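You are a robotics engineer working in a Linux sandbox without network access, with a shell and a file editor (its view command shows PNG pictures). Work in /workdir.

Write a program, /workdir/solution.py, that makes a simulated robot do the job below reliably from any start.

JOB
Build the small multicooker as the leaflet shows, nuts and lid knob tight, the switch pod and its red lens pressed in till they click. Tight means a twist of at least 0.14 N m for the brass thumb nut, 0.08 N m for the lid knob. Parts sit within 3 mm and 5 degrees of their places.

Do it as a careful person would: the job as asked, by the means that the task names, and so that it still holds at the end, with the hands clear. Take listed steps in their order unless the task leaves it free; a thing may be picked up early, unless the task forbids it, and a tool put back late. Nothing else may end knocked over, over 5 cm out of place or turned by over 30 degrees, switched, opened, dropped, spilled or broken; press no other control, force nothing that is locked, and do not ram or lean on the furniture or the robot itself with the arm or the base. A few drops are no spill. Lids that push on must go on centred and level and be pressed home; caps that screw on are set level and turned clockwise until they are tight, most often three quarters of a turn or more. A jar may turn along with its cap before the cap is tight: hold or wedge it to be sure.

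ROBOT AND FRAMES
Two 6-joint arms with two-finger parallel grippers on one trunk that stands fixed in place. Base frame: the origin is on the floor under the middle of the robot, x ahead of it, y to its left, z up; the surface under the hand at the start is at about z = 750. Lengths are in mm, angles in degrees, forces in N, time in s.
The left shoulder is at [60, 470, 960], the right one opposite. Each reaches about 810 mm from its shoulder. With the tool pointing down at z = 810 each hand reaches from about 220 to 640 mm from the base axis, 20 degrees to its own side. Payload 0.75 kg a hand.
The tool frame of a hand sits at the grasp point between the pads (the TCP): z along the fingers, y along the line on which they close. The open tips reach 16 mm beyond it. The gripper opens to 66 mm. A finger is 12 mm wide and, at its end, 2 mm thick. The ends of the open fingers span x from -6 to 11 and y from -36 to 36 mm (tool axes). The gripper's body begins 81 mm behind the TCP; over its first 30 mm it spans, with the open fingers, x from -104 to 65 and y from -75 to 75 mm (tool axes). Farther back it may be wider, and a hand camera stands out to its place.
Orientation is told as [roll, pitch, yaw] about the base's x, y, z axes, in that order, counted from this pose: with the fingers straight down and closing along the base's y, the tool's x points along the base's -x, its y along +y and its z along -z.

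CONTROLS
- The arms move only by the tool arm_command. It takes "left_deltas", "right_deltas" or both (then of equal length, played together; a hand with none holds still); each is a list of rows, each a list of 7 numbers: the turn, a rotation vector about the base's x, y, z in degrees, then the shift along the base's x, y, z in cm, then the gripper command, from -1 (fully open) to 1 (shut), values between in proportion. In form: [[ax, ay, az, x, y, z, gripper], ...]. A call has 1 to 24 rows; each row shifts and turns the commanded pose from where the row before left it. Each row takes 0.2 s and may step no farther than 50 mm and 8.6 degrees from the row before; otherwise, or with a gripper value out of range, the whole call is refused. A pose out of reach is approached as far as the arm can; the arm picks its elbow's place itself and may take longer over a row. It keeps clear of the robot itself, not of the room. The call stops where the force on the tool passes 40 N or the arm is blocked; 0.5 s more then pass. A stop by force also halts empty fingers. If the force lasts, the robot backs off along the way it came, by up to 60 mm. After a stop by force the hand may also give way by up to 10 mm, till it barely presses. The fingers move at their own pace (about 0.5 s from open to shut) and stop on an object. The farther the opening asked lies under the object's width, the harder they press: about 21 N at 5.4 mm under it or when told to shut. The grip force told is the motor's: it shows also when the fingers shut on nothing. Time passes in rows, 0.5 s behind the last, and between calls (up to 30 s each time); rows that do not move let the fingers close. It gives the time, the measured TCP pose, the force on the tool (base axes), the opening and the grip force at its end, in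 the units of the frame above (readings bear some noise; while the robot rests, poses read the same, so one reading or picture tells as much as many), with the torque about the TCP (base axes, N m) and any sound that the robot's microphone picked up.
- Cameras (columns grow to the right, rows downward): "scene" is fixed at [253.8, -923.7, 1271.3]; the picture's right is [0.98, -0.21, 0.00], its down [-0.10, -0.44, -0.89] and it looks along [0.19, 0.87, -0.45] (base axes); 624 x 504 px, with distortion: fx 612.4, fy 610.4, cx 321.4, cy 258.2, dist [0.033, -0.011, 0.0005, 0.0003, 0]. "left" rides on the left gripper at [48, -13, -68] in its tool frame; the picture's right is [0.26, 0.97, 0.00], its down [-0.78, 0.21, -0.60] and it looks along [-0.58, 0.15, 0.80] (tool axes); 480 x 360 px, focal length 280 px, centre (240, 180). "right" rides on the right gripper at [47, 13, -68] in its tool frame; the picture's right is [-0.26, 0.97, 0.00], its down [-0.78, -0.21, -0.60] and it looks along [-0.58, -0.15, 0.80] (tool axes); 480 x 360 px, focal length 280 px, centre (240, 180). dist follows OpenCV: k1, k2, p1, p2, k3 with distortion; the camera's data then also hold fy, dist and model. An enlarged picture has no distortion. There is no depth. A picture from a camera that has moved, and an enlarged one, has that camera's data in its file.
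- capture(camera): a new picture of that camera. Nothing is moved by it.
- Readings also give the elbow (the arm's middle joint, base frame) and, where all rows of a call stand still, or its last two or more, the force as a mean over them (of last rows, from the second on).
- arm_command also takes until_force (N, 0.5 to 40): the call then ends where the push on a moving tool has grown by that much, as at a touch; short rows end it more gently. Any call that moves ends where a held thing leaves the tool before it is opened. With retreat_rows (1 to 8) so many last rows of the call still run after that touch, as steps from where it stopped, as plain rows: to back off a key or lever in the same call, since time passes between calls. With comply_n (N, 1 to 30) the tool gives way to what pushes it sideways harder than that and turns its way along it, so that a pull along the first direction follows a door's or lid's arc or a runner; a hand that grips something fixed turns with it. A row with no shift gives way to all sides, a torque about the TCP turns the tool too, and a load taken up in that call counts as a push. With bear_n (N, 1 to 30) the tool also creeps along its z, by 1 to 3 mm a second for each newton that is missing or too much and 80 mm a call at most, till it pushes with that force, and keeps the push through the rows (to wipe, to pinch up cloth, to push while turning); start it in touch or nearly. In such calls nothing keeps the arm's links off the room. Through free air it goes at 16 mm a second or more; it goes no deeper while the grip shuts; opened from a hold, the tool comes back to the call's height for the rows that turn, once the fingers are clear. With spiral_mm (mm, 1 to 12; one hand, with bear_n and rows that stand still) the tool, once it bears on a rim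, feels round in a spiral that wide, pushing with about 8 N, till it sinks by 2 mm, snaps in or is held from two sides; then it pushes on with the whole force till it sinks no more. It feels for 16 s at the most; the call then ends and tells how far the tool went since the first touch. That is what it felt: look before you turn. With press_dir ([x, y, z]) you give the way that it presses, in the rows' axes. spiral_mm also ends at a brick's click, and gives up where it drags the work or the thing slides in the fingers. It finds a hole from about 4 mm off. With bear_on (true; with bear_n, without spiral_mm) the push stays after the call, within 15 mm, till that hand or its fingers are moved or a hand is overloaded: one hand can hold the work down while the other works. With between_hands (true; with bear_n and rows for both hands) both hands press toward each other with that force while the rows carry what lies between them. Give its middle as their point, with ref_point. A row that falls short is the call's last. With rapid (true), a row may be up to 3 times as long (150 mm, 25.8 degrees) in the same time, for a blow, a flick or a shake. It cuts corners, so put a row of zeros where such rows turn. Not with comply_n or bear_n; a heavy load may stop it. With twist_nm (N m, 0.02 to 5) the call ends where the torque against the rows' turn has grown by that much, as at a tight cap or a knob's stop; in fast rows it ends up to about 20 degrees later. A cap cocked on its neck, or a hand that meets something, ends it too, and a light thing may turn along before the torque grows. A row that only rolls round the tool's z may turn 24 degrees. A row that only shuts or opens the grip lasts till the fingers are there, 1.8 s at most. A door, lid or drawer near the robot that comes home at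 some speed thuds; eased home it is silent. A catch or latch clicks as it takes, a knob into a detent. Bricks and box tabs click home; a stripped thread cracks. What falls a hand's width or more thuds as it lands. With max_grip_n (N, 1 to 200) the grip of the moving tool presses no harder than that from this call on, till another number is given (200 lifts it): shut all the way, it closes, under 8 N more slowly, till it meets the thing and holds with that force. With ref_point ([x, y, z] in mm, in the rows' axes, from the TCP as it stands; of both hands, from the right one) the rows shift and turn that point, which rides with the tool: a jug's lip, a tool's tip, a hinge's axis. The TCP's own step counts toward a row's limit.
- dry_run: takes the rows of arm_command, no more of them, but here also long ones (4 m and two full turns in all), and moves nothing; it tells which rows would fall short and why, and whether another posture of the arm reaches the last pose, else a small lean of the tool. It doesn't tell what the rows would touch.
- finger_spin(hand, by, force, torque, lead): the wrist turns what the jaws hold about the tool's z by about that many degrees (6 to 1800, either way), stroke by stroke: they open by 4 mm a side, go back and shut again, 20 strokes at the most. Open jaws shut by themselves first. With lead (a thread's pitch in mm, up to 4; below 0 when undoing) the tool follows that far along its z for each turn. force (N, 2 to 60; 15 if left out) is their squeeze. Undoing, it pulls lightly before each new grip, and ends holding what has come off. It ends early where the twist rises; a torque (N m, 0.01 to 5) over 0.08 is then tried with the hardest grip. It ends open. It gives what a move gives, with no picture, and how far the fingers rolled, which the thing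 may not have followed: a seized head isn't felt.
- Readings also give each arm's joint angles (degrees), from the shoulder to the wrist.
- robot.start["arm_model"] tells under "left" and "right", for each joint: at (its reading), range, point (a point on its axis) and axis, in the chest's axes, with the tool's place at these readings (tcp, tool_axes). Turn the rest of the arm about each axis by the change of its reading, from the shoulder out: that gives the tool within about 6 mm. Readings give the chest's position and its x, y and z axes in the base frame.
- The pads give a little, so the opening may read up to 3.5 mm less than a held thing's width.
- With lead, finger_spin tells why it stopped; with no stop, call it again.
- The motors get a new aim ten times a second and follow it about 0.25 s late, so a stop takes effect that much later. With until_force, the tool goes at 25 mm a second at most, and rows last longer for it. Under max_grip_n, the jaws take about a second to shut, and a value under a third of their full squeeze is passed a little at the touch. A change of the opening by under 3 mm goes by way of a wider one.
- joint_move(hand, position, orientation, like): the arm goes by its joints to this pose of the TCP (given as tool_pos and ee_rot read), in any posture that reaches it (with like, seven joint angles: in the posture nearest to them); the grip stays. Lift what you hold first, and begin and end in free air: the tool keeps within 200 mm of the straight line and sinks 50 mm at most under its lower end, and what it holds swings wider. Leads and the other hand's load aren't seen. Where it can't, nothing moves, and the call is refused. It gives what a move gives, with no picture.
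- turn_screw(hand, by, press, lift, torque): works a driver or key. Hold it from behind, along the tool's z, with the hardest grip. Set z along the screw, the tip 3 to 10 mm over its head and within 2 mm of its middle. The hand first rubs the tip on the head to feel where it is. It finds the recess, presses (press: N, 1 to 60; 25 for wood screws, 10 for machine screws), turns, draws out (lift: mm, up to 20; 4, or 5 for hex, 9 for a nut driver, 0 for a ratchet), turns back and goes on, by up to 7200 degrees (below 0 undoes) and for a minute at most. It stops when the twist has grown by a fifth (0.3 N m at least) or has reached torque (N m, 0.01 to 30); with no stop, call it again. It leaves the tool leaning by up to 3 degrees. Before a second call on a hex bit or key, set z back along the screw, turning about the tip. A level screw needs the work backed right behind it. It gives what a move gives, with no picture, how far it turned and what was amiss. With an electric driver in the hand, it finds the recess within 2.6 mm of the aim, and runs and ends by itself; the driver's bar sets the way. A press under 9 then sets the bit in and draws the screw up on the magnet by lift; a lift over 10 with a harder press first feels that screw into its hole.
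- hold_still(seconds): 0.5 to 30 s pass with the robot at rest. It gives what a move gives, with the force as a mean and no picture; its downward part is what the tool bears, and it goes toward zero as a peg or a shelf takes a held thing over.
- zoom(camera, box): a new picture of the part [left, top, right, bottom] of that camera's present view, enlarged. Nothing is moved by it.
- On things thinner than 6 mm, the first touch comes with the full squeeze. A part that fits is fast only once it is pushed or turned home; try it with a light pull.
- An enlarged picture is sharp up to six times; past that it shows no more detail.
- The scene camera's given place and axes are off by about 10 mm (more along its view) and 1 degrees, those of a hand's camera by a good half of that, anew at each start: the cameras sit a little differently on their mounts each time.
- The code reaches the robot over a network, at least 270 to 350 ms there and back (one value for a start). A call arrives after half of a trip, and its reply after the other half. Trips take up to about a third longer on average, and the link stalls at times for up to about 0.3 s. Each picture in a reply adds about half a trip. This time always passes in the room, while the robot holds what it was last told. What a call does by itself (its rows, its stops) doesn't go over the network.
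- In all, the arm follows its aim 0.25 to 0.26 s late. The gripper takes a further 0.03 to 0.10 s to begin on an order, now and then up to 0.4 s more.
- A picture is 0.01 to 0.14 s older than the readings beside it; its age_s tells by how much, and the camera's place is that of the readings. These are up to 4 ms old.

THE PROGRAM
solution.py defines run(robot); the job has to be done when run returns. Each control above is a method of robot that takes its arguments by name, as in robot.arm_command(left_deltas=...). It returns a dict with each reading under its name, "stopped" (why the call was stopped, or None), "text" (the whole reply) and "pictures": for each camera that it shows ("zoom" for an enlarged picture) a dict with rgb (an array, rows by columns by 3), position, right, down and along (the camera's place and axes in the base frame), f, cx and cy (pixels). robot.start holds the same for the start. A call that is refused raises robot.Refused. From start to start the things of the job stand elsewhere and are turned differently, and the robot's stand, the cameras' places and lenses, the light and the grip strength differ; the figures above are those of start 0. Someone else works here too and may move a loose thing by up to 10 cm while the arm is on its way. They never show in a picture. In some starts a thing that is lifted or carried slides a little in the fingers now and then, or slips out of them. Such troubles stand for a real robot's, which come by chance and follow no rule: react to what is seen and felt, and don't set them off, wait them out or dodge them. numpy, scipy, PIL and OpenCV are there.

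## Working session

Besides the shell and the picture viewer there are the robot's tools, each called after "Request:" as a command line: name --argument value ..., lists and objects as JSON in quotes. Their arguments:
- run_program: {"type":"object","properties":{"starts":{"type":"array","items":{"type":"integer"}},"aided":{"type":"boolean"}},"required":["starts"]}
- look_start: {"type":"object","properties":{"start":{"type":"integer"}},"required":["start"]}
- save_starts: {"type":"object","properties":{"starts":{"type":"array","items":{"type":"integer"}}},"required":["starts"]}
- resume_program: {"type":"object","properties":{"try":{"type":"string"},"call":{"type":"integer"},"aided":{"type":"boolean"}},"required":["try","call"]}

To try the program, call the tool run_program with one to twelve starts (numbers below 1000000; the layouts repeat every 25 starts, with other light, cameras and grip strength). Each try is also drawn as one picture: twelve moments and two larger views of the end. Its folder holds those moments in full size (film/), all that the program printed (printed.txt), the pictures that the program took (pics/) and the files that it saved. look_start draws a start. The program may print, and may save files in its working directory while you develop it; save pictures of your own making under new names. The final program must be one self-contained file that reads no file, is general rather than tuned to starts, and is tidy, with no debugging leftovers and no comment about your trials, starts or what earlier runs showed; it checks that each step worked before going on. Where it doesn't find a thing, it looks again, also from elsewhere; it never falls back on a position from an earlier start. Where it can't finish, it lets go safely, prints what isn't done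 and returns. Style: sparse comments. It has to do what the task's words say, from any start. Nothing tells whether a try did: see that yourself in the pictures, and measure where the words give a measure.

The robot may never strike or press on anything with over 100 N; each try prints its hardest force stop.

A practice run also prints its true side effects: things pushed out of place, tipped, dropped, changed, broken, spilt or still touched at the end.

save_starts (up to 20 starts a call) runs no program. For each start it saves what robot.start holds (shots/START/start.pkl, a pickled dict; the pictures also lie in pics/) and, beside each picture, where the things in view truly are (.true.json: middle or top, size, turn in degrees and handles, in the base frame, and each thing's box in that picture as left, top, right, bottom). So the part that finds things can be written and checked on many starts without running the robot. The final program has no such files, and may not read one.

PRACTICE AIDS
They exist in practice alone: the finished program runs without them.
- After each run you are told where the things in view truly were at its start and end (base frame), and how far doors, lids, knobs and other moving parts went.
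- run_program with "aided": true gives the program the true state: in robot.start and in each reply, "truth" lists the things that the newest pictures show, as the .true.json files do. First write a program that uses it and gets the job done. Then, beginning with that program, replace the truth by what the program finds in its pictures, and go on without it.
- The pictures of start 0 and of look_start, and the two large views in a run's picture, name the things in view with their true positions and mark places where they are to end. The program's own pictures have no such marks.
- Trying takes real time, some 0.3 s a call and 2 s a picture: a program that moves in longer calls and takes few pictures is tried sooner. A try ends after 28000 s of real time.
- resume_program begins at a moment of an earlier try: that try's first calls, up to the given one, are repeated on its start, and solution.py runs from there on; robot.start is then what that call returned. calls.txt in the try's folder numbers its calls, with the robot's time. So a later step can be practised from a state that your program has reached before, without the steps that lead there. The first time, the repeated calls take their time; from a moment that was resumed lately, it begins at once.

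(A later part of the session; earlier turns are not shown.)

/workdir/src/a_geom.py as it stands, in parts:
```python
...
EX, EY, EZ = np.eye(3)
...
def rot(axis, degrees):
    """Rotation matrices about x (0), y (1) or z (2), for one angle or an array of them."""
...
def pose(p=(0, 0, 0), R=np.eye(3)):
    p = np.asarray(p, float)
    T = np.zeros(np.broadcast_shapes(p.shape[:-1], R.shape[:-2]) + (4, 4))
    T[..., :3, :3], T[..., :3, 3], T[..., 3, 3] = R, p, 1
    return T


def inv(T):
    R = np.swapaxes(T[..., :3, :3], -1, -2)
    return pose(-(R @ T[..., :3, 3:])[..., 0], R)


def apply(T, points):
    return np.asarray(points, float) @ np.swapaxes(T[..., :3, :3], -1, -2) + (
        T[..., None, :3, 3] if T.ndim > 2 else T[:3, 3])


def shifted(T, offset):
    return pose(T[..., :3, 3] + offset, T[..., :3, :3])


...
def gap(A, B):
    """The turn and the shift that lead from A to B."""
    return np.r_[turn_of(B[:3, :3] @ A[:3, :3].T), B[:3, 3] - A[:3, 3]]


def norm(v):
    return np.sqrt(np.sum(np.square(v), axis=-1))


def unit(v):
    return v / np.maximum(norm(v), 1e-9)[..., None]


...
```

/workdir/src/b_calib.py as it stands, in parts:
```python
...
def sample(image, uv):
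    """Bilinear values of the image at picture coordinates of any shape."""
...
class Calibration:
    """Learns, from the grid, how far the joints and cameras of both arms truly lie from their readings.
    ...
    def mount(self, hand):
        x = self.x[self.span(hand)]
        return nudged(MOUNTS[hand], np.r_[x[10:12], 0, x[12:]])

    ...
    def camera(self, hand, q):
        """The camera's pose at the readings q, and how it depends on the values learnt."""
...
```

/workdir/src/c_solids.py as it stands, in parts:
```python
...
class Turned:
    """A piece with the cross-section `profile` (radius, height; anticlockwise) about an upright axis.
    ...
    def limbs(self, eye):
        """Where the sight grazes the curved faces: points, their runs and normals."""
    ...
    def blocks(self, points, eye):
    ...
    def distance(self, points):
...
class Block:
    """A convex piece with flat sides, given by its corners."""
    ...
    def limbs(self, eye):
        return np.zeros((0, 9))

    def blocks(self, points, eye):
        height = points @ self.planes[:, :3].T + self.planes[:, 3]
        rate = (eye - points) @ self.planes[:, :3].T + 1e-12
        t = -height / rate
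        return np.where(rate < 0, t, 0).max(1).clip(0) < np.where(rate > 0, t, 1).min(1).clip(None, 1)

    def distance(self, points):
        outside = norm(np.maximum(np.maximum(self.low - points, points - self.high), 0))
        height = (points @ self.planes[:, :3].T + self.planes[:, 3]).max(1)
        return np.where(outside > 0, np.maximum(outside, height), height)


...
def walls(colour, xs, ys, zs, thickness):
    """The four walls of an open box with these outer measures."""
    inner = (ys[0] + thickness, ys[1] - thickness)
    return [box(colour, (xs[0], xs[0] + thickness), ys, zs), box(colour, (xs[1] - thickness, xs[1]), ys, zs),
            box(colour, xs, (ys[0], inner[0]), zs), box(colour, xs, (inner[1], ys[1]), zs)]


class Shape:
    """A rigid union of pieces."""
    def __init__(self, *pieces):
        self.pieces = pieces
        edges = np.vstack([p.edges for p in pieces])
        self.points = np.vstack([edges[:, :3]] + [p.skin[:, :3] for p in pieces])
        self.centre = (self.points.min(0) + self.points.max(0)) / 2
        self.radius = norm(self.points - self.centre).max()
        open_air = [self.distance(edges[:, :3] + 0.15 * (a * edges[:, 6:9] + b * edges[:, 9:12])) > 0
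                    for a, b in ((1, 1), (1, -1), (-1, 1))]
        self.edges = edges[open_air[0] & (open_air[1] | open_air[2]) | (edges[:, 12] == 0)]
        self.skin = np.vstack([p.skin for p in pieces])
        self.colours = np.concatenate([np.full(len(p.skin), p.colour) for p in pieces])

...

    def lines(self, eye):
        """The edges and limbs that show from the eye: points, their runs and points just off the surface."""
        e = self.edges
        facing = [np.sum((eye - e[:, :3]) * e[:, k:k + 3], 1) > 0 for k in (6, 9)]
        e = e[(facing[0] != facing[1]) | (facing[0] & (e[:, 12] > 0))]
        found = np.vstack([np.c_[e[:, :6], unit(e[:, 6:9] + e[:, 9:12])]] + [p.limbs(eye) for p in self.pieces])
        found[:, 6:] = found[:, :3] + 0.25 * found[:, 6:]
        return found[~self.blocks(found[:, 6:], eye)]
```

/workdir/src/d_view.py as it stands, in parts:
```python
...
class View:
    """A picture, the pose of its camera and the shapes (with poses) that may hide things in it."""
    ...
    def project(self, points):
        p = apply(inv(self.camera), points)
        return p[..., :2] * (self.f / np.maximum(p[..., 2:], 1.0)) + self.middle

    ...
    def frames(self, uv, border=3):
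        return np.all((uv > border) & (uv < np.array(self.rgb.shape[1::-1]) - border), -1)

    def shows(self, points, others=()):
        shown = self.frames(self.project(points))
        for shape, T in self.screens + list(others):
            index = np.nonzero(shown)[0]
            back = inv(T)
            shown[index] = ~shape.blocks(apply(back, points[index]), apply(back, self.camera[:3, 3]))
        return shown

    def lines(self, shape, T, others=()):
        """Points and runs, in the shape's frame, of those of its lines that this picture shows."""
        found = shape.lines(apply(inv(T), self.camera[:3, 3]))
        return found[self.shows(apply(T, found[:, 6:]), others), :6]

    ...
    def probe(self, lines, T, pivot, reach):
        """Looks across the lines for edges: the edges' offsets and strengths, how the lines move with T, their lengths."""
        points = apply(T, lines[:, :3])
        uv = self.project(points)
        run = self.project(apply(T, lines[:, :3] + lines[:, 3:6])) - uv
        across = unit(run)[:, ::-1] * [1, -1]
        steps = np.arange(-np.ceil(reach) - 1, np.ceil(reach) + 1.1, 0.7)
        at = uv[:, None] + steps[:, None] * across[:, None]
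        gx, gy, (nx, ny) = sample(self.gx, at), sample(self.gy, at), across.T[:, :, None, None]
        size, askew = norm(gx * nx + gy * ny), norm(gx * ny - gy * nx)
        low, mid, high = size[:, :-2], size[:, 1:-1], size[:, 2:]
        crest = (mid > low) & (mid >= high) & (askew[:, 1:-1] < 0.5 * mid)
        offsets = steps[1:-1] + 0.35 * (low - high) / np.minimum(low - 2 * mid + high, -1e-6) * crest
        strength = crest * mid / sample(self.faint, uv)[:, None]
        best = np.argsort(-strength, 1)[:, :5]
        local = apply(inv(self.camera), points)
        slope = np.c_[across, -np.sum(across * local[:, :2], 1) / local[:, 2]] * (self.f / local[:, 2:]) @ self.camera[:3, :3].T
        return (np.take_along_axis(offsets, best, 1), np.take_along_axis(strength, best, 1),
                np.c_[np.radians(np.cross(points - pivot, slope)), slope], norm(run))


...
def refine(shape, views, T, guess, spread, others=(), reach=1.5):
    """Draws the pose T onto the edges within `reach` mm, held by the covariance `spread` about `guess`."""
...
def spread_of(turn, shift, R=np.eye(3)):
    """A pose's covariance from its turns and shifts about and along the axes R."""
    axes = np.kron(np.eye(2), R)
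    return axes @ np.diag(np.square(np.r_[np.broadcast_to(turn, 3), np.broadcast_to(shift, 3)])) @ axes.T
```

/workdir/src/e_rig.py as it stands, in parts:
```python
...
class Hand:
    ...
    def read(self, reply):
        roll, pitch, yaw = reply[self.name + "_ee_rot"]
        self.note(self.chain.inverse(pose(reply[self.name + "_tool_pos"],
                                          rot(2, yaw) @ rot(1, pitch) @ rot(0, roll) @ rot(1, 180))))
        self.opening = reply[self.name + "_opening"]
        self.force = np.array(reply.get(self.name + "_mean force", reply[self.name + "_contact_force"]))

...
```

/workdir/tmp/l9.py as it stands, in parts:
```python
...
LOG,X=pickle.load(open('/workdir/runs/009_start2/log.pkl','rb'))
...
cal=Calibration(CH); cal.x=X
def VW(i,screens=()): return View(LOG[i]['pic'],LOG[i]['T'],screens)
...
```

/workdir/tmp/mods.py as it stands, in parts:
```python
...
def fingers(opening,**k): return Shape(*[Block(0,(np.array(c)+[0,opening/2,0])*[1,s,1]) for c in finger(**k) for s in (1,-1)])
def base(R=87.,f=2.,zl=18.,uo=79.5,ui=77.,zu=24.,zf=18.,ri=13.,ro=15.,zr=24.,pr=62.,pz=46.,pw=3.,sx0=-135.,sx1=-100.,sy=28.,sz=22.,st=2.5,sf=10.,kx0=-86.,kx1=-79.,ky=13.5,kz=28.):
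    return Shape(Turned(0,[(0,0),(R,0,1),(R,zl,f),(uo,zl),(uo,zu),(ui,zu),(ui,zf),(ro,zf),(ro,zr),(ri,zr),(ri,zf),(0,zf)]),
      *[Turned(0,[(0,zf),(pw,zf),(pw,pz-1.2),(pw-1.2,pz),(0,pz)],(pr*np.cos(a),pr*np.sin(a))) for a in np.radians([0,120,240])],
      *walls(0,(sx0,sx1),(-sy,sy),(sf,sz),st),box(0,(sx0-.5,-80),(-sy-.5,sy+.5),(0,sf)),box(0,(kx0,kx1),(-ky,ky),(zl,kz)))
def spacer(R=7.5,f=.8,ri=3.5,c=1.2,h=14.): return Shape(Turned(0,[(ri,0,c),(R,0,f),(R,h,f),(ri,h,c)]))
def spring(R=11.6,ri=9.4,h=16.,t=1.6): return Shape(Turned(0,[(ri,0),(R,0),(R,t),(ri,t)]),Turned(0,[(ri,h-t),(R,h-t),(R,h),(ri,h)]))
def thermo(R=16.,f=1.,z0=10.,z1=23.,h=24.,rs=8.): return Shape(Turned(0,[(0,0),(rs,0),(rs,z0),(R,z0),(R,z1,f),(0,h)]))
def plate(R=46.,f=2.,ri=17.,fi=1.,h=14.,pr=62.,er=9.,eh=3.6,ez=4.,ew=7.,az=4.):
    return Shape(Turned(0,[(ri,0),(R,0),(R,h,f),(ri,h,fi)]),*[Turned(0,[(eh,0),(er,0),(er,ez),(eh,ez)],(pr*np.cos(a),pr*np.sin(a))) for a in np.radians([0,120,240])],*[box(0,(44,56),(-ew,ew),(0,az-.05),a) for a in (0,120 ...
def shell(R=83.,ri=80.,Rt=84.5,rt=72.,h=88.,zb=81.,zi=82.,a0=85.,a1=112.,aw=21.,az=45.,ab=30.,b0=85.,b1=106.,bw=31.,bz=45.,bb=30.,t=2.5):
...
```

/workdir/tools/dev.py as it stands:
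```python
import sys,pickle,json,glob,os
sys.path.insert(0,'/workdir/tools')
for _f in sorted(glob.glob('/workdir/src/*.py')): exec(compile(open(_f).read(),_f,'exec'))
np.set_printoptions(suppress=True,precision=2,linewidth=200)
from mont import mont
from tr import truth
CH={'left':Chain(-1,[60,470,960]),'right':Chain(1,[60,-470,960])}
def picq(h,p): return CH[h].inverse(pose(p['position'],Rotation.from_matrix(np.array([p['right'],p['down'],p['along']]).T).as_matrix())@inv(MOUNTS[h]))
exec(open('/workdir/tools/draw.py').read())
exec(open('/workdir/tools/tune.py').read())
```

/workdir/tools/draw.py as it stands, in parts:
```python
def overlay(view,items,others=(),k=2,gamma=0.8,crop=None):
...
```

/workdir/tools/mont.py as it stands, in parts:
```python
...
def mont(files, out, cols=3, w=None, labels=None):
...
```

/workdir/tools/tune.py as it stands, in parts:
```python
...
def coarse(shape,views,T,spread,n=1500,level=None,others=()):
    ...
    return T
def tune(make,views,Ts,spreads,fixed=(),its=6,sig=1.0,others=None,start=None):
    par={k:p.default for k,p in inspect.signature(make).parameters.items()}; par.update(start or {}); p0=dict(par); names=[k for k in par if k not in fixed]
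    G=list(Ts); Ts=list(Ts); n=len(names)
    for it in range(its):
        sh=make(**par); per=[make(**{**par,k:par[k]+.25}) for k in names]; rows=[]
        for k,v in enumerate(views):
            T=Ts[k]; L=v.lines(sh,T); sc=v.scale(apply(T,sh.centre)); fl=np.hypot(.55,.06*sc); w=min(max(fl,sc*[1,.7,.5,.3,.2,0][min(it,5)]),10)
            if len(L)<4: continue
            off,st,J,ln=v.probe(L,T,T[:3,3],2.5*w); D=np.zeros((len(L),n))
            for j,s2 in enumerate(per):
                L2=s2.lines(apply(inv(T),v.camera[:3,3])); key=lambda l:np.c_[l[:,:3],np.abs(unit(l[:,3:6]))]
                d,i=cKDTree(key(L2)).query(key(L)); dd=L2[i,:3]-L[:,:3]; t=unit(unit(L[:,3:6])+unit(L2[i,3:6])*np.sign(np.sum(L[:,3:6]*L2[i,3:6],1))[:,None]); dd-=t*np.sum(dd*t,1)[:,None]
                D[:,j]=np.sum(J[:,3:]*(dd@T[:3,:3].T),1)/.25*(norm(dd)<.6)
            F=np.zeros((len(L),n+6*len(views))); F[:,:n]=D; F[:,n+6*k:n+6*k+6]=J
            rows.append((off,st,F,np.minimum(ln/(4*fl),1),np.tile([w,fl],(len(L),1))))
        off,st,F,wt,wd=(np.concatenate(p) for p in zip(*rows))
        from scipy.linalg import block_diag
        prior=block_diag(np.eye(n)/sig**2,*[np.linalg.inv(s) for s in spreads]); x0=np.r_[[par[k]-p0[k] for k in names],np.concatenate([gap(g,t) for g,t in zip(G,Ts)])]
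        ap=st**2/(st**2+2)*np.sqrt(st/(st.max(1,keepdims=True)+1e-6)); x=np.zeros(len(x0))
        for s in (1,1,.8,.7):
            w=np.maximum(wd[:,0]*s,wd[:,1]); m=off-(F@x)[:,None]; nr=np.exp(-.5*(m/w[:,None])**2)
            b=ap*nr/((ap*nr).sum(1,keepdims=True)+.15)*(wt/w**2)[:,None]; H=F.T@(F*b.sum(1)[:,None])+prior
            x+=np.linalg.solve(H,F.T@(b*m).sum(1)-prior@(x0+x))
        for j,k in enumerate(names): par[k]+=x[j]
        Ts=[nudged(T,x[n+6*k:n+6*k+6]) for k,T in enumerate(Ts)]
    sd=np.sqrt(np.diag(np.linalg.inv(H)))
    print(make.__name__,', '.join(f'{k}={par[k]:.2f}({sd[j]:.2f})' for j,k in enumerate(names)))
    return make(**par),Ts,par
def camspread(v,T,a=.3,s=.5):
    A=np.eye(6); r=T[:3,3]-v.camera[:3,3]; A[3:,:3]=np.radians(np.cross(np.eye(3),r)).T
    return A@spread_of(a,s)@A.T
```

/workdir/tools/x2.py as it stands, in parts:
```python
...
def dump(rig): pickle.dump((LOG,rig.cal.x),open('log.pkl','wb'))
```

View /workdir/tmp/m1.png

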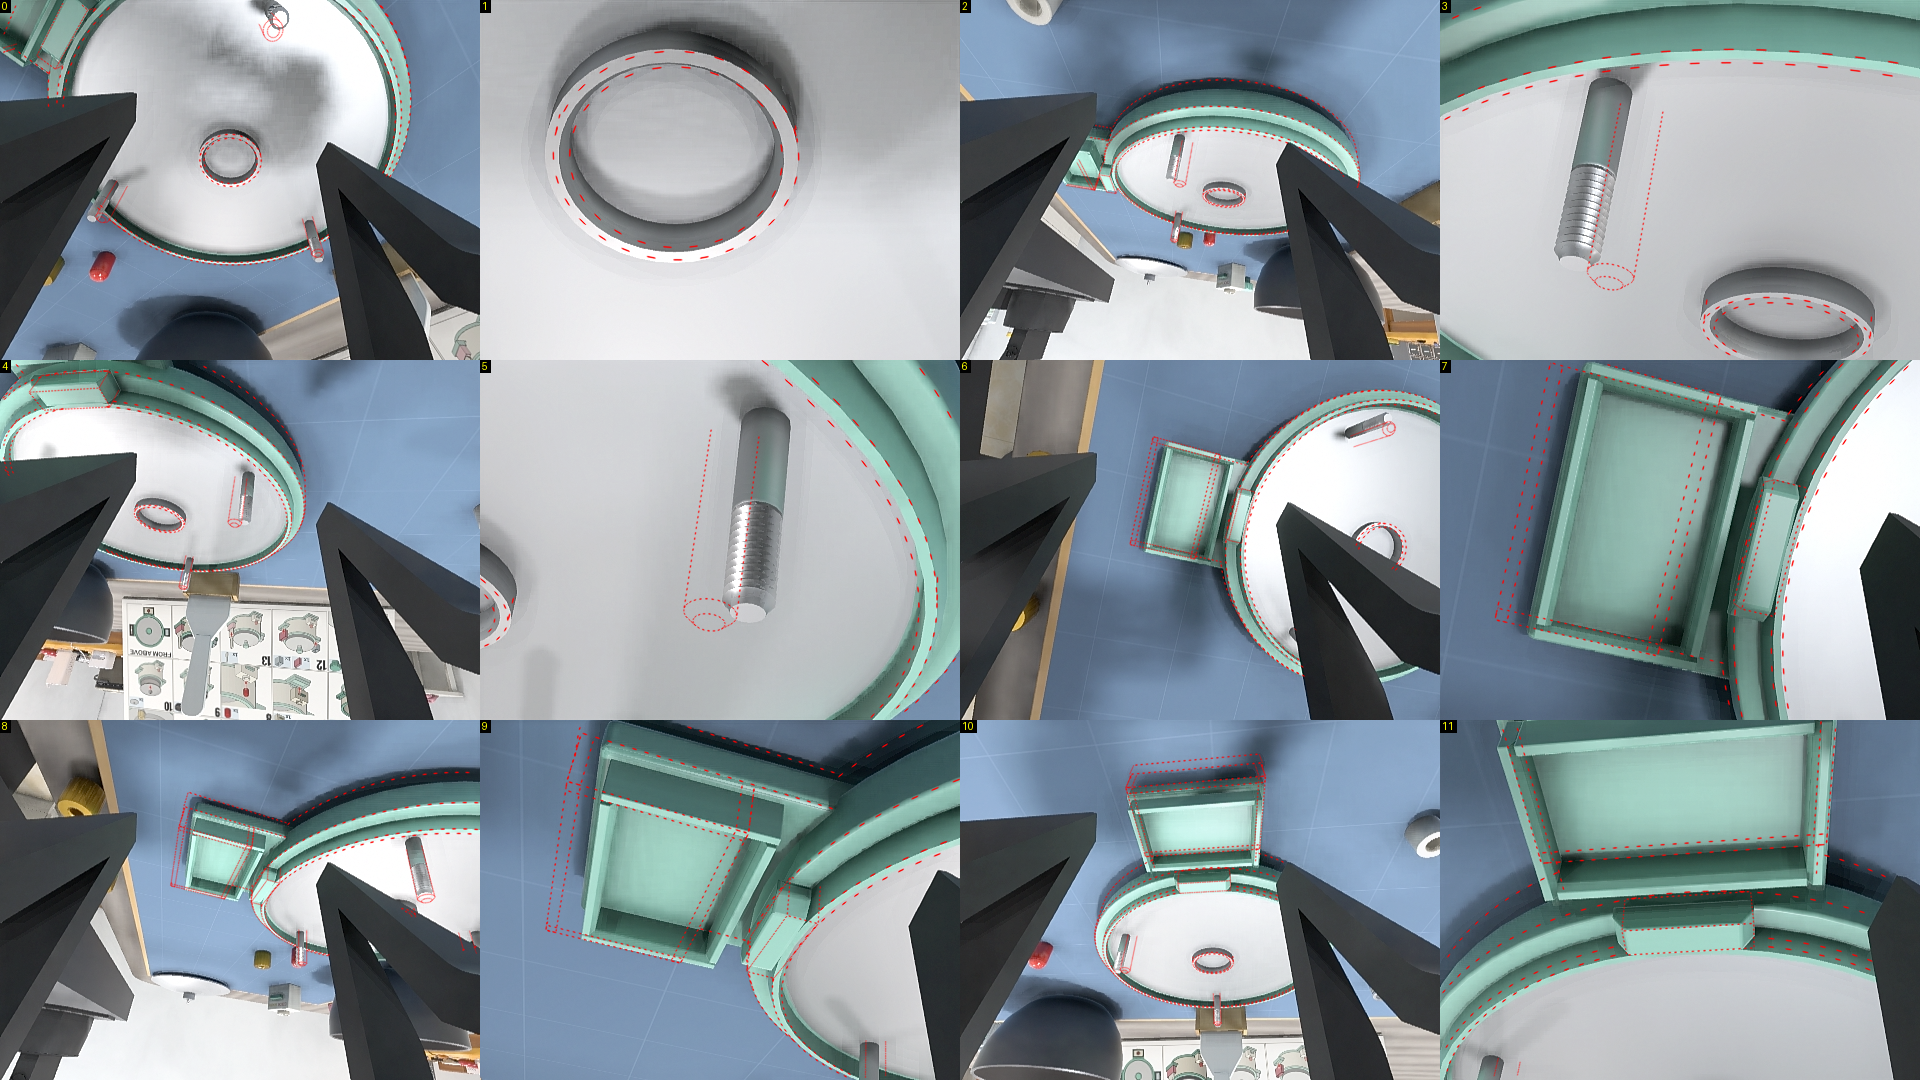

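```bash
cd /workdir && python3 - <<'E'
s=open('src/c_solids.py').read()
old=s[s.index("        open_air = ["):s.index("        self.skin = np.vstack([p.skin for p in pieces])")]
new='''        signs = np.array([(1, 1), (1, -1), (-1, 1)])
        free = np.array([self.distance(edges[:, :3] + 0.15 * (a * edges[:, 6:9] + b * edges[:, 9:12])) > 0
                         for a, b in signs])
        sharp = edges[:, 12] > 0
        edges[sharp, 6:12] *= np.repeat(signs[free.argmax(0)], 3, 1)[sharp]
        self.edges = edges[np.where(sharp, free.sum(0) % 2 == 1, free[0])]
'''
open('src/c_solids.py','w').write(s.replace(old,new))
E
cat > tmp/a.py <<'E'
exec(open('/workdir/tmp/l9.py').read()); exec(open('tmp/mods.py').read())
FS=fingers(66)
def V(i): e=LOG[i]; return VW(i,[(FS,e['T']@inv(cal.mount(e['h'])))])
st=dict(pr=66,ri=14,ro=15.7,zf=14,zr=20,sx0=-128,sx1=-93,zl=15,zu=22,kx0=-85,kx1=-78,kz=28,sz=21,sf=8)
sh=base(**st); T0=pose([391,80,762])
vs=[V(i) for i in (26,27,28,29,30,31,32,33,34,35,36,37)]
Ts=[];S=[]
for k in range(0,12,2):
    sp=camspread(vs[k],T0,.5,1.5)+spread_of([0,0,.5],[1,1,0])
    T=coarse(sh,[vs[k]],T0,sp); f=refine(sh,[vs[k]],T,T0,sp); print(k,gap(T0,f.T),f.share); Ts+=[f.T]*2; S+=[camspread(vs[k],T0,.3,.7)]*2
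es,x6=pickle.load(open('tmp/l6.pkl','rb')); c6=Calibration(CH); c6.x=x6
v6=[View(e['pic'],e['T'],[(FS,e['T']@inv(c6.mount(e['h'])))]) for e in es]
v6=[v for v in v6 if v.frames(v.project(np.array([395,79,770.])),30)][:12]; T6=pose([387.4,81,762])
vs+=v6; Ts+=[T6]*len(v6); S+=[camspread(v,T6,.1,.3)+spread_of(0,[.5,.5,0]) for v in v6]
sh,Ts,par=tune(base,vs,Ts,S,start=st,its=7,sig=2)
pickle.dump((par,Ts),open('tmp/base.pkl','wb'))
print(np.array([gap(T0,T) for T in Ts[:12:2]]),np.array([gap(T6,T) for T in Ts[12:]]).mean(0))
ims=[overlay(v,[(sh,T)],k=1) for v,T in zip(vs,Ts)]
mont([ims[i] for i in (1,3,5,7,9,11,4,8,10)],'tmp/m1.png',3)
E
time python3 tmp/a.py
```

```text
0 [-0.12 -0.56  0.16 -0.2  -0.06  2.93] 0.5339369443328614
2 [ 0.11 -0.5   0.06  0.   -2.4   2.24] 0.4684826112297676
4 [ 0.29 -0.4   0.15  3.68  1.5   3.65] 0.47689113149733825
6 [ 0.06 -0.81  0.18  0.3   1.18  0.43] 0.5300340008503585
8 [-0.18 -1.25 -1.07  2.95 -4.06  1.49] 0.41055575654819115
10 [ 0.2  -1.19 -0.08  1.38 -0.06  4.26] 0.49175756981317903
base R=86.05(0.03), f=2.15(0.09), zl=15.32(0.05), uo=78.89(0.02), ui=78.29(0.08), zu=22.54(0.04), zf=17.22(0.05), ri=14.46(0.02), ro=14.64(0.02), zr=21.81(0.05), pr=66.29(0.02), pz=45.98(0.05), pw=2.95(0.01), sx0=-126.64(0.03), sx1=-91.33(0.02), sy=28.80(0.02), sz=18.87(0.04), st=1.90(0.01), sf=6.05(0.04), kx0=-84.58(0.02), kx1=-78.57(0.03), ky=13.83(0.03), kz=30.40(0.05)
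[[-0.62 -0.36  0.08  0.29 -0.77  0.35]
 [-0.03 -0.17  0.2   0.13 -1.97  1.54]
 [ 0.43 -0.48  0.35  3.93  1.53  0.28]
 [-0.38 -0.41  0.01 -0.05  0.8  -2.43]
 [ 0.17 -0.34 -0.05  0.95 -1.17  2.03]
 [ 0.23 -0.18  0.01  1.04 -0.04  1.83]] [-0.    0.    0.02  0.34 -0.36 -0.14]
real	1m12.260s
user	1m11.659s
sys	0m1.321s
```

View /workdir/tmp/m1.png

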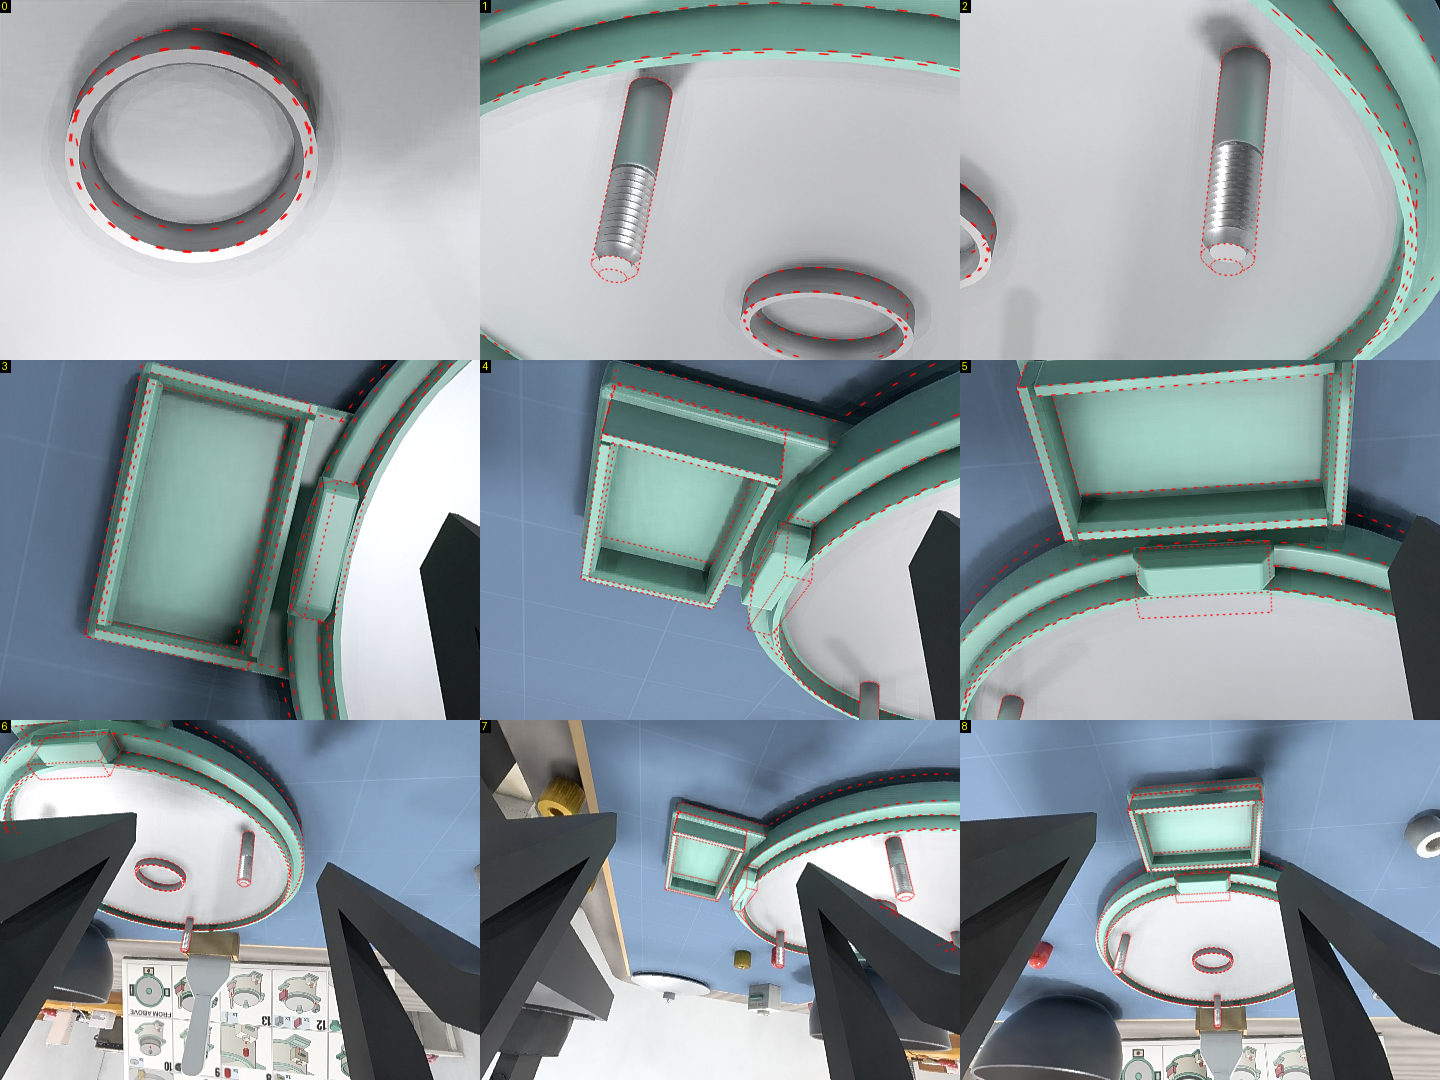

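```bash
cd /workdir && python3 - <<'E'
import json,glob
seen=set()
for f in glob.glob('shots/*/pics/*.true.json')+glob.glob('start0/pics/*.json'):
    d=json.load(open(f))
    for t in d.get('things',[]):
        if t['name'] not in seen: seen.add(t['name']); print({k:v for k,v in t.items() if k not in('box',)}) if 'base' in t['name'] or 'stand' in t['name'] or 'mat' in t['name'] else None
print(seen)
E
grep -il "cooker base" -r runs/*/printed.txt shots start0 | head
python3 - <<'E'
s=open('/workdir/src/c_solids.py').read()
old=s[s.index("    def lines(self, eye):"):]
new='''    def lines(self, eye, up=EZ):
        """The edges and limbs that show from the eye.

        Each has a point, its run, a point just off the surface and, for a crease, the way in which
        it gets brighter: faces that look upward are the lighter ones.
        """
        e = self.edges
        facing = [np.sum((eye - e[:, :3]) * e[:, k:k + 3], 1) > 0 for k in (6, 9)]
        apart = e[:, 6:9] - e[:, 9:12]
        lighter = apart * (e[:, 13] * (apart @ up) * facing[0] * facing[1])[:, None]
        found = np.c_[e[:, :6], unit(e[:, 6:9] + e[:, 9:12]), lighter][(facing[0] != facing[1]) | (facing[0] & (e[:, 12] > 0))]
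        found = np.vstack([found] + [np.c_[limbs, 0 * limbs[:, :3]] for p in self.pieces for limbs in [p.limbs(eye)]])
        found[:, 6:9] = found[:, :3] + 0.25 * found[:, 6:9]
        return found[~self.blocks(found[:, 6:9], eye)]
'''
s=s.replace(old,new).replace("self.edges = edges[np.where(sharp, free.sum(0) % 2 == 1, free[0])]","self.edges = np.c_[edges, free.sum(0) - 2][np.where(sharp, free.sum(0) % 2 == 1, free[0])]")
open('/workdir/src/c_solids.py','w').write(s)
s=open('/workdir/src/d_view.py').read()
s=s.replace('''        """Points and runs, in the shape's frame, of those of its lines that this picture shows."""
        found = shape.lines(apply(inv(T), self.camera[:3, 3]))
        return found[self.shows(apply(T, found[:, 6:]), others), :6]''','''        """Those of the shape's lines, in its own frame, that this picture shows."""
        found = shape.lines(apply(inv(T), self.camera[:3, 3]), T[2, :3])
        return found[self.shows(apply(T, found[:, 6:9]), others)]''')
s=s.replace('''        size, askew = norm(gx * nx + gy * ny), norm(gx * ny - gy * nx)
''','''        rise = gx * nx + gy * ny
        size, askew = norm(rise), norm(gx * ny - gy * nx)
        lighter = np.sign(np.sum((self.project(apply(T, lines[:, :3] + lines[:, 9:])) - uv) * across, 1))
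        contrary = (rise[:, 1:-1].sum(2) * (lighter * (norm(lines[:, 9:]) > 0.5))[:, None]) < 0
''').replace("strength = crest * mid / sample(self.faint, uv)[:, None]","strength = crest * mid / sample(self.faint, uv)[:, None]\n        strength = np.where(contrary, np.minimum(0.2 * strength, 0.7), strength)")
open('/workdir/src/d_view.py','w').write(s)
E
cat > tmp/a.py <<'E'
exec(open('/workdir/tmp/l9.py').read()); exec(open('tmp/mods.py').read())
FS=fingers(66)
def V(i): e=LOG[i]; return VW(i,[(FS,e['T']@inv(cal.mount(e['h'])))])
st=dict(R=86,pr=66,ri=13.6,ro=15.3,zf=16,zr=21,sx0=-127,sx1=-91,zl=15,zu=22,ui=77,uo=79,kx0=-84.5,kx1=-78.5,kz=24,sz=19,sf=8,sy=28.8,pz=43.5)
sh=base(**st); T0=pose([391,80,762])
vs=[V(i) for i in (26,27,28,29,30,31,32,33,34,35,36,37)]
Ts=[];S=[]
for k in range(0,12,2):
    sp=camspread(vs[k],T0,.5,1.5)+spread_of([0,0,.5],[1,1,0])
    T=coarse(sh,vs[k:k+2],T0,sp); f=refine(sh,vs[k:k+2],T,T0,sp,reach=1); print(k,gap(T0,f.T),f.share); Ts+=[f.T]*2; S+=[camspread(vs[k],T0,.3,.7)]*2
ims=[overlay(v,[(sh,T)],k=1) for v,T in zip(vs,Ts)]
mont([ims[i] for i in (1,3,5,7,9,11,4,8,10)],'tmp/m1.png',3)
pickle.dump((st,Ts),open('tmp/base.pkl','wb'))
E
time python3 tmp/a.py
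```

```text
{'heating plate', 'pilot lens', 'steel lid', 'switch pod', 'small black pot', 'drip cup', 'lid knob', 'cooker shell', 'ceramic spacer', 'paddle holder', 'coil spring', 'round thermostat', 'rice paddle', 'brass thumb nut'}
0 [ 0.17 -0.18  0.11 -0.41  0.09  3.96] 0.604694921196034
2 [ 0.03 -0.07  0.06 -0.19 -0.51  3.6 ] 0.6176386274519704
4 [ 0.64 -0.59  0.28  2.62  2.11  2.63] 0.5793497919959858
6 [ 0.27 -0.9   0.15 -0.16  1.23 -0.29] 0.4667942727731101
8 [-0.32 -1.01 -0.61  1.18 -2.02  3.48] 0.43125157649368373
10 [-0.37 -0.91 -0.25  1.96 -0.82  2.62] 0.46477763360209123
real	0m9.730s
user	0m9.258s
sys	0m0.906s
```

View /workdir/tmp/m1.png

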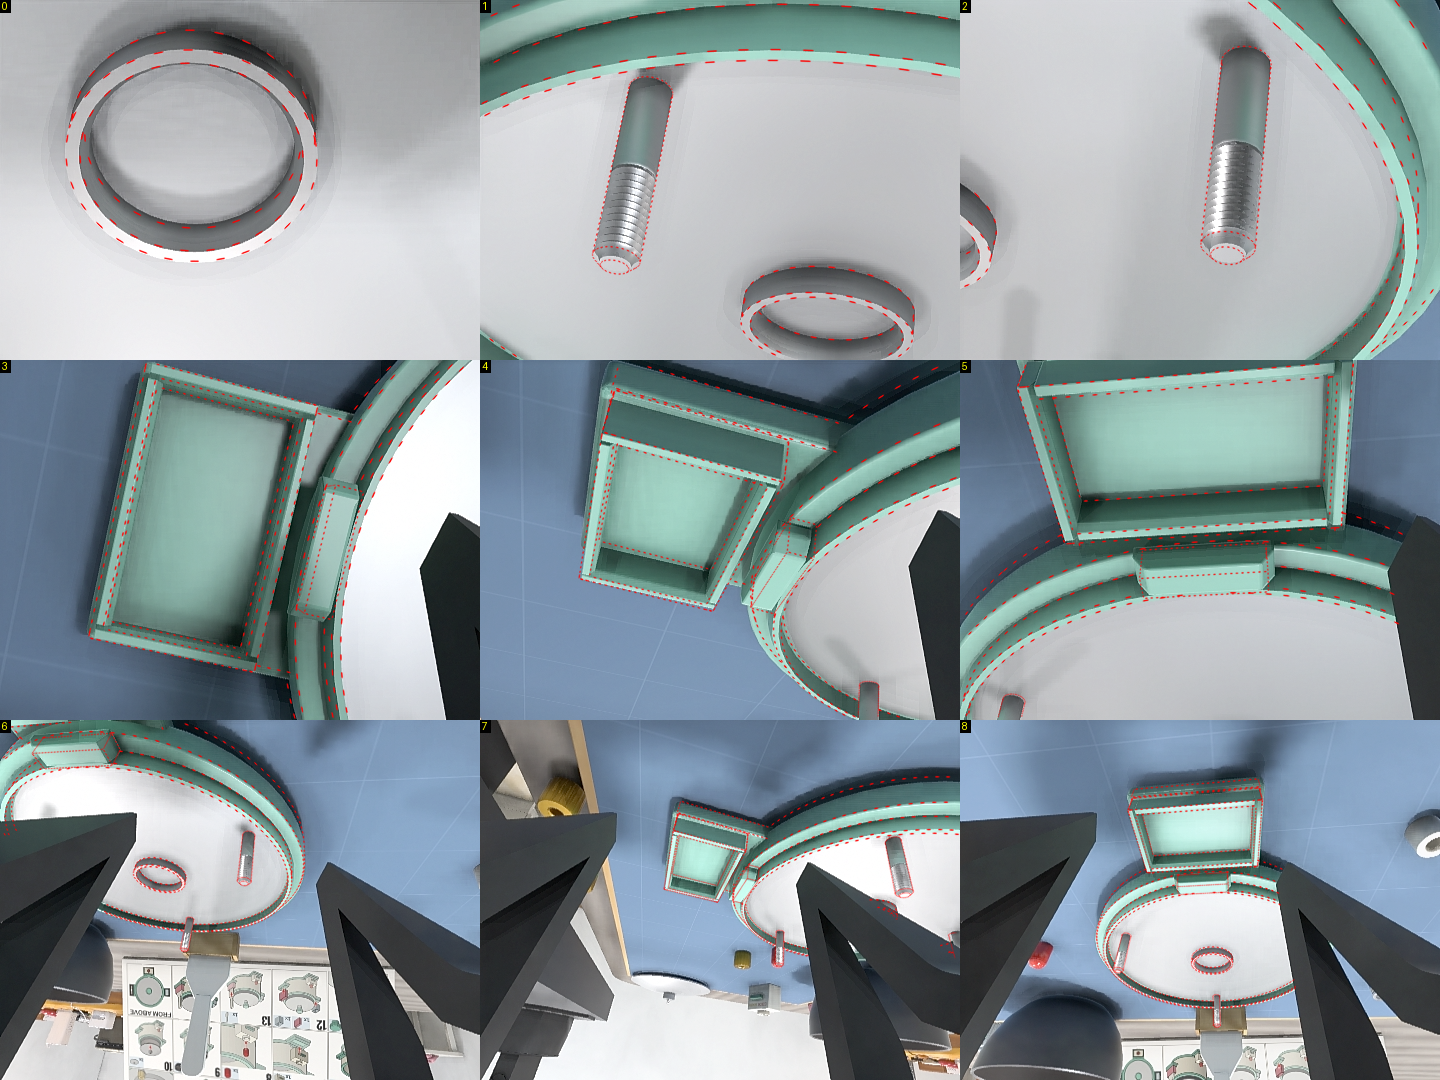

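```bash
cd /workdir && python3 - <<'E'
s=open('tools/tune.py').read()
s=s.replace("def tune(make,views,Ts,spreads,fixed=(),its=6,sig=1.0,others=None,start=None):","def tune(make,views,Ts,spreads,fixed=(),its=6,sig=1.0,others=None,start=None,wide=.5):").replace("sc*[1,.7,.5,.3,.2,0][min(it,5)]","sc*wide*[1,.8,.6,.4,.2,0][min(it,5)]").replace("L2=s2.lines(apply(inv(T),v.camera[:3,3]))","L2=s2.lines(apply(inv(T),v.camera[:3,3]),T[2,:3])").replace("f'{k}={par[k]:.2f}({sd[j]:.2f})'","f'{k}={par[k]:.2f}'+('?' if sd[j]>.25 else '')")
open('tools/tune.py','w').write(s)
s=open('tmp/mods.py').read()
a=s.index('def base(');b=s.index('def spacer')
s=s[:a]+'''def base(R=86.,zb=3.,f=2.,zl=18.,uo=79.,ui=77.,zu=25.,zf=19.,ri=13.6,ro=15.3,zr=24.,pr=66.,pz=46.,pw=3.,sx0=-127.,sx1=-91.5,sy=28.6,sz=22.,st=2.3,sf=10.5,kx0=-85.,kx1=-79.,ky=13.7,kz=27.,kc=2.,e=1.,sb=3.):
    return Shape(Turned(0,[(0,zb),(R,zb,1),(R,zl,f),(uo,zl),(uo,zu),(ui,zu),(ui,zf),(ro,zf),(ro,zr),(ri,zr),(ri,zf),(0,zf)]),
      *[Turned(0,[(0,zf),(pw,zf),(pw,pz-1.2),(pw-1.2,pz),(0,pz)],(pr*np.cos(a),pr*np.sin(a))) for a in np.radians([0,120,240])],
      *walls(0,(sx0,sx1),(-sy,sy),(sf,sz),st),box(0,(sx0-e,-80),(-sy-e,sy+e),(sb,sf)),Block(0,[(x,s*y,z) for x in (kx0,kx1) for s in (1,-1) for y,z in ((ky,zl),(ky,kz-kc),(ky-kc,kz))]))
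'''+s[b:]
s=s.replace("def plate(R=46.,f=2.,ri=17.,fi=1.,h=14.,pr=62.,er=9.,","def plate(R=48.,f=2.,ri=17.,fi=1.,h=14.,pr=66.,er=9.,").replace("box(0,(44,56)","box(0,(44,60)")
open('tmp/mods.py','w').write(s)
E
cat > tmp/a.py <<'E'
exec(open('/workdir/tmp/l9.py').read()); exec(open('tmp/mods.py').read())
FS=fingers(66)
def V(i): e=LOG[i]; return VW(i,[(FS,e['T']@inv(cal.mount(e['h'])))])
_,Ts=pickle.load(open('tmp/base.pkl','rb')); Ts=[shifted(T,[0,0,-3]) for T in Ts]
vs=[V(i) for i in (26,27,28,29,30,31,32,33,34,35,36,37)]
S=[camspread(v,Ts[0],.4,1) for v in vs]
es,x6=pickle.load(open('tmp/l6.pkl','rb')); c6=Calibration(CH); c6.x=x6
v6=[View(e['pic'],e['T'],[(FS,e['T']@inv(c6.mount(e['h'])))]) for e in es]
v6=[v for v in v6 if v.frames(v.project(np.array([395,79,770.])),30)][:12]; T6=pose([387.6,80.7,762])
vs+=v6; Ts+=[T6]*len(v6); S+=[camspread(v,T6,.1,.3)+spread_of(0,[.5,.5,0]) for v in v6]
sh,Ts,par=tune(base,vs,Ts,S,its=6,sig=1.5)
print(np.array([gap(T6,T) for T in Ts[12:]]).mean(0))
ims=[overlay(v,[(sh,T)],k=1) for v,T in zip(vs,Ts)]
mont([ims[i] for i in (3,5,7,9,11,8)],'tmp/m1.png',3)
E
cat > tmp/b.py <<'E'
exec(open('/workdir/tmp/l9.py').read()); exec(open('tmp/mods.py').read())
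FS=fingers(66)
def V(i): e=LOG[i]; return VW(i,[(FS,e['T']@inv(cal.mount(e['h'])))])
d=np.array([-7,1,0])
items=[(spacer,38,(304,196,762),0),(spacer,40,(304,196,762),0),(spring,42,(475,236,762),0),(thermo,44,(207,250,750),0),(plate,46,(298,439,762),None),(plate,48,(298,439,762),None),(shell,50,(517,446,762),-23),(shell,52,(517,446,762),-23),(shell,54,(517,446,762),-23),(shell,56,(517,446,762),-23),(paddle,58,(543,79,762),90),(nut,60,(369,-98,762),0),(lens,62,(398,-63,762),0),(pod,64,(452,-244,762),-22),(pod,66,(452,-244,762),-22),(knob,68,(498,-331,762),0),(pot,70,(536,-100,762),0),(lid,72,(305,-342,762),0),(lid,74,(305,-342,762),0)]
ims=[];out=[]
for mk,i,p,yaw in items:
    sh=mk(); vs=[V(i),V(i+1)]
    T0=pose(p+d,rot(2,-170+90 if yaw is None else yaw)); sp=spread_of([.2,.2,3 if mk in(plate,shell,pod) else .1],[5 if mk is not plate else 10,5 if mk is not plate else 10,.4])
    if mk is plate: T0=shifted(T0,T0[:3,0]*-13.5)
    T=coarse(sh,vs,T0,sp); f=refine(sh,vs,T,T0,sp); print(mk.__name__,gap(T0,f.T),round(f.share,2)); out.append((mk.__name__,i,f.T))
    ims.append(overlay(vs[1],[(sh,f.T)],k=1))
pickle.dump(out,open('tmp/fits.pkl','wb'))
mont(ims,'tmp/m2.png',5,400)
E
python3 tmp/a.py & python3 tmp/b.py; wait
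```

```text
spacer [-0.06 -0.13 -0.    0.78  1.51  2.84] 0.6
spacer [-0.08  0.5   0.    2.31 -2.    3.75] 0.68
spring [-0.42 -0.29  0.    2.27 -0.5   0.37] 0.55
thermo [ 0.22  0.38 -0.    2.   -3.3  -1.57] 0.62
plate [ 0.44  0.11  0.11  2.76 -1.87  1.88] 0.45
plate [-1.12 -0.01 -0.18  5.1  -4.85  3.27] 0.46
shell [-0.97 -0.04 -0.21 -1.7  -5.2   2.44] 0.49
shell [-0.01 -0.3   1.72  1.4  -3.22  2.83] 0.65
shell [-0.63 -0.08 -0.61  0.3  -6.45  0.4 ] 0.34
shell [ 0.51 -0.45 -0.12  2.47 -0.12 -1.25] 0.41
paddle [-0.22  0.1  -0.08 14.97 -2.83  0.89] 0.38
nut [ 0.32 -0.28 -0.    1.88 -2.22  0.82] 0.65
lens [ 0.   -0.02  0.    4.25  1.99 -1.59] 0.86
pod [ 0.26  0.2  -5.    5.36 -2.76 -0.35] 0.47
pod [ 0.26  0.39 -0.26  6.56 -2.31 -2.11] 0.51
knob [-0.06 -0.17 -0.    2.56 -1.16  0.23] 0.47
pot [ 0.04 -0.07 -0.    3.58  0.1  -1.09] 0.53
lid [ 0.66  0.84 -0.    2.87  5.84  2.3 ] 0.34
lid [ 0.36  0.02  0.    2.4  -0.78  0.89] 0.29
base R=84.50, zb=0.51, f=6.21, zl=17.64, uo=77.86, ui=77.57, zu=24.70, zf=19.37, ri=13.96, ro=14.58, zr=23.92, pr=65.85, pz=46.80, pw=2.96, sx0=-125.35, sx1=-90.36, sy=28.52, sz=21.05, st=1.84, sf=10.63, kx0=-86.45, kx1=-79.10, ky=14.60, kz=27.02, kc=2.59, e=2.27, sb=4.26
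[ 0.02  0.05  0.08 -0.34  0.69  0.06]
```

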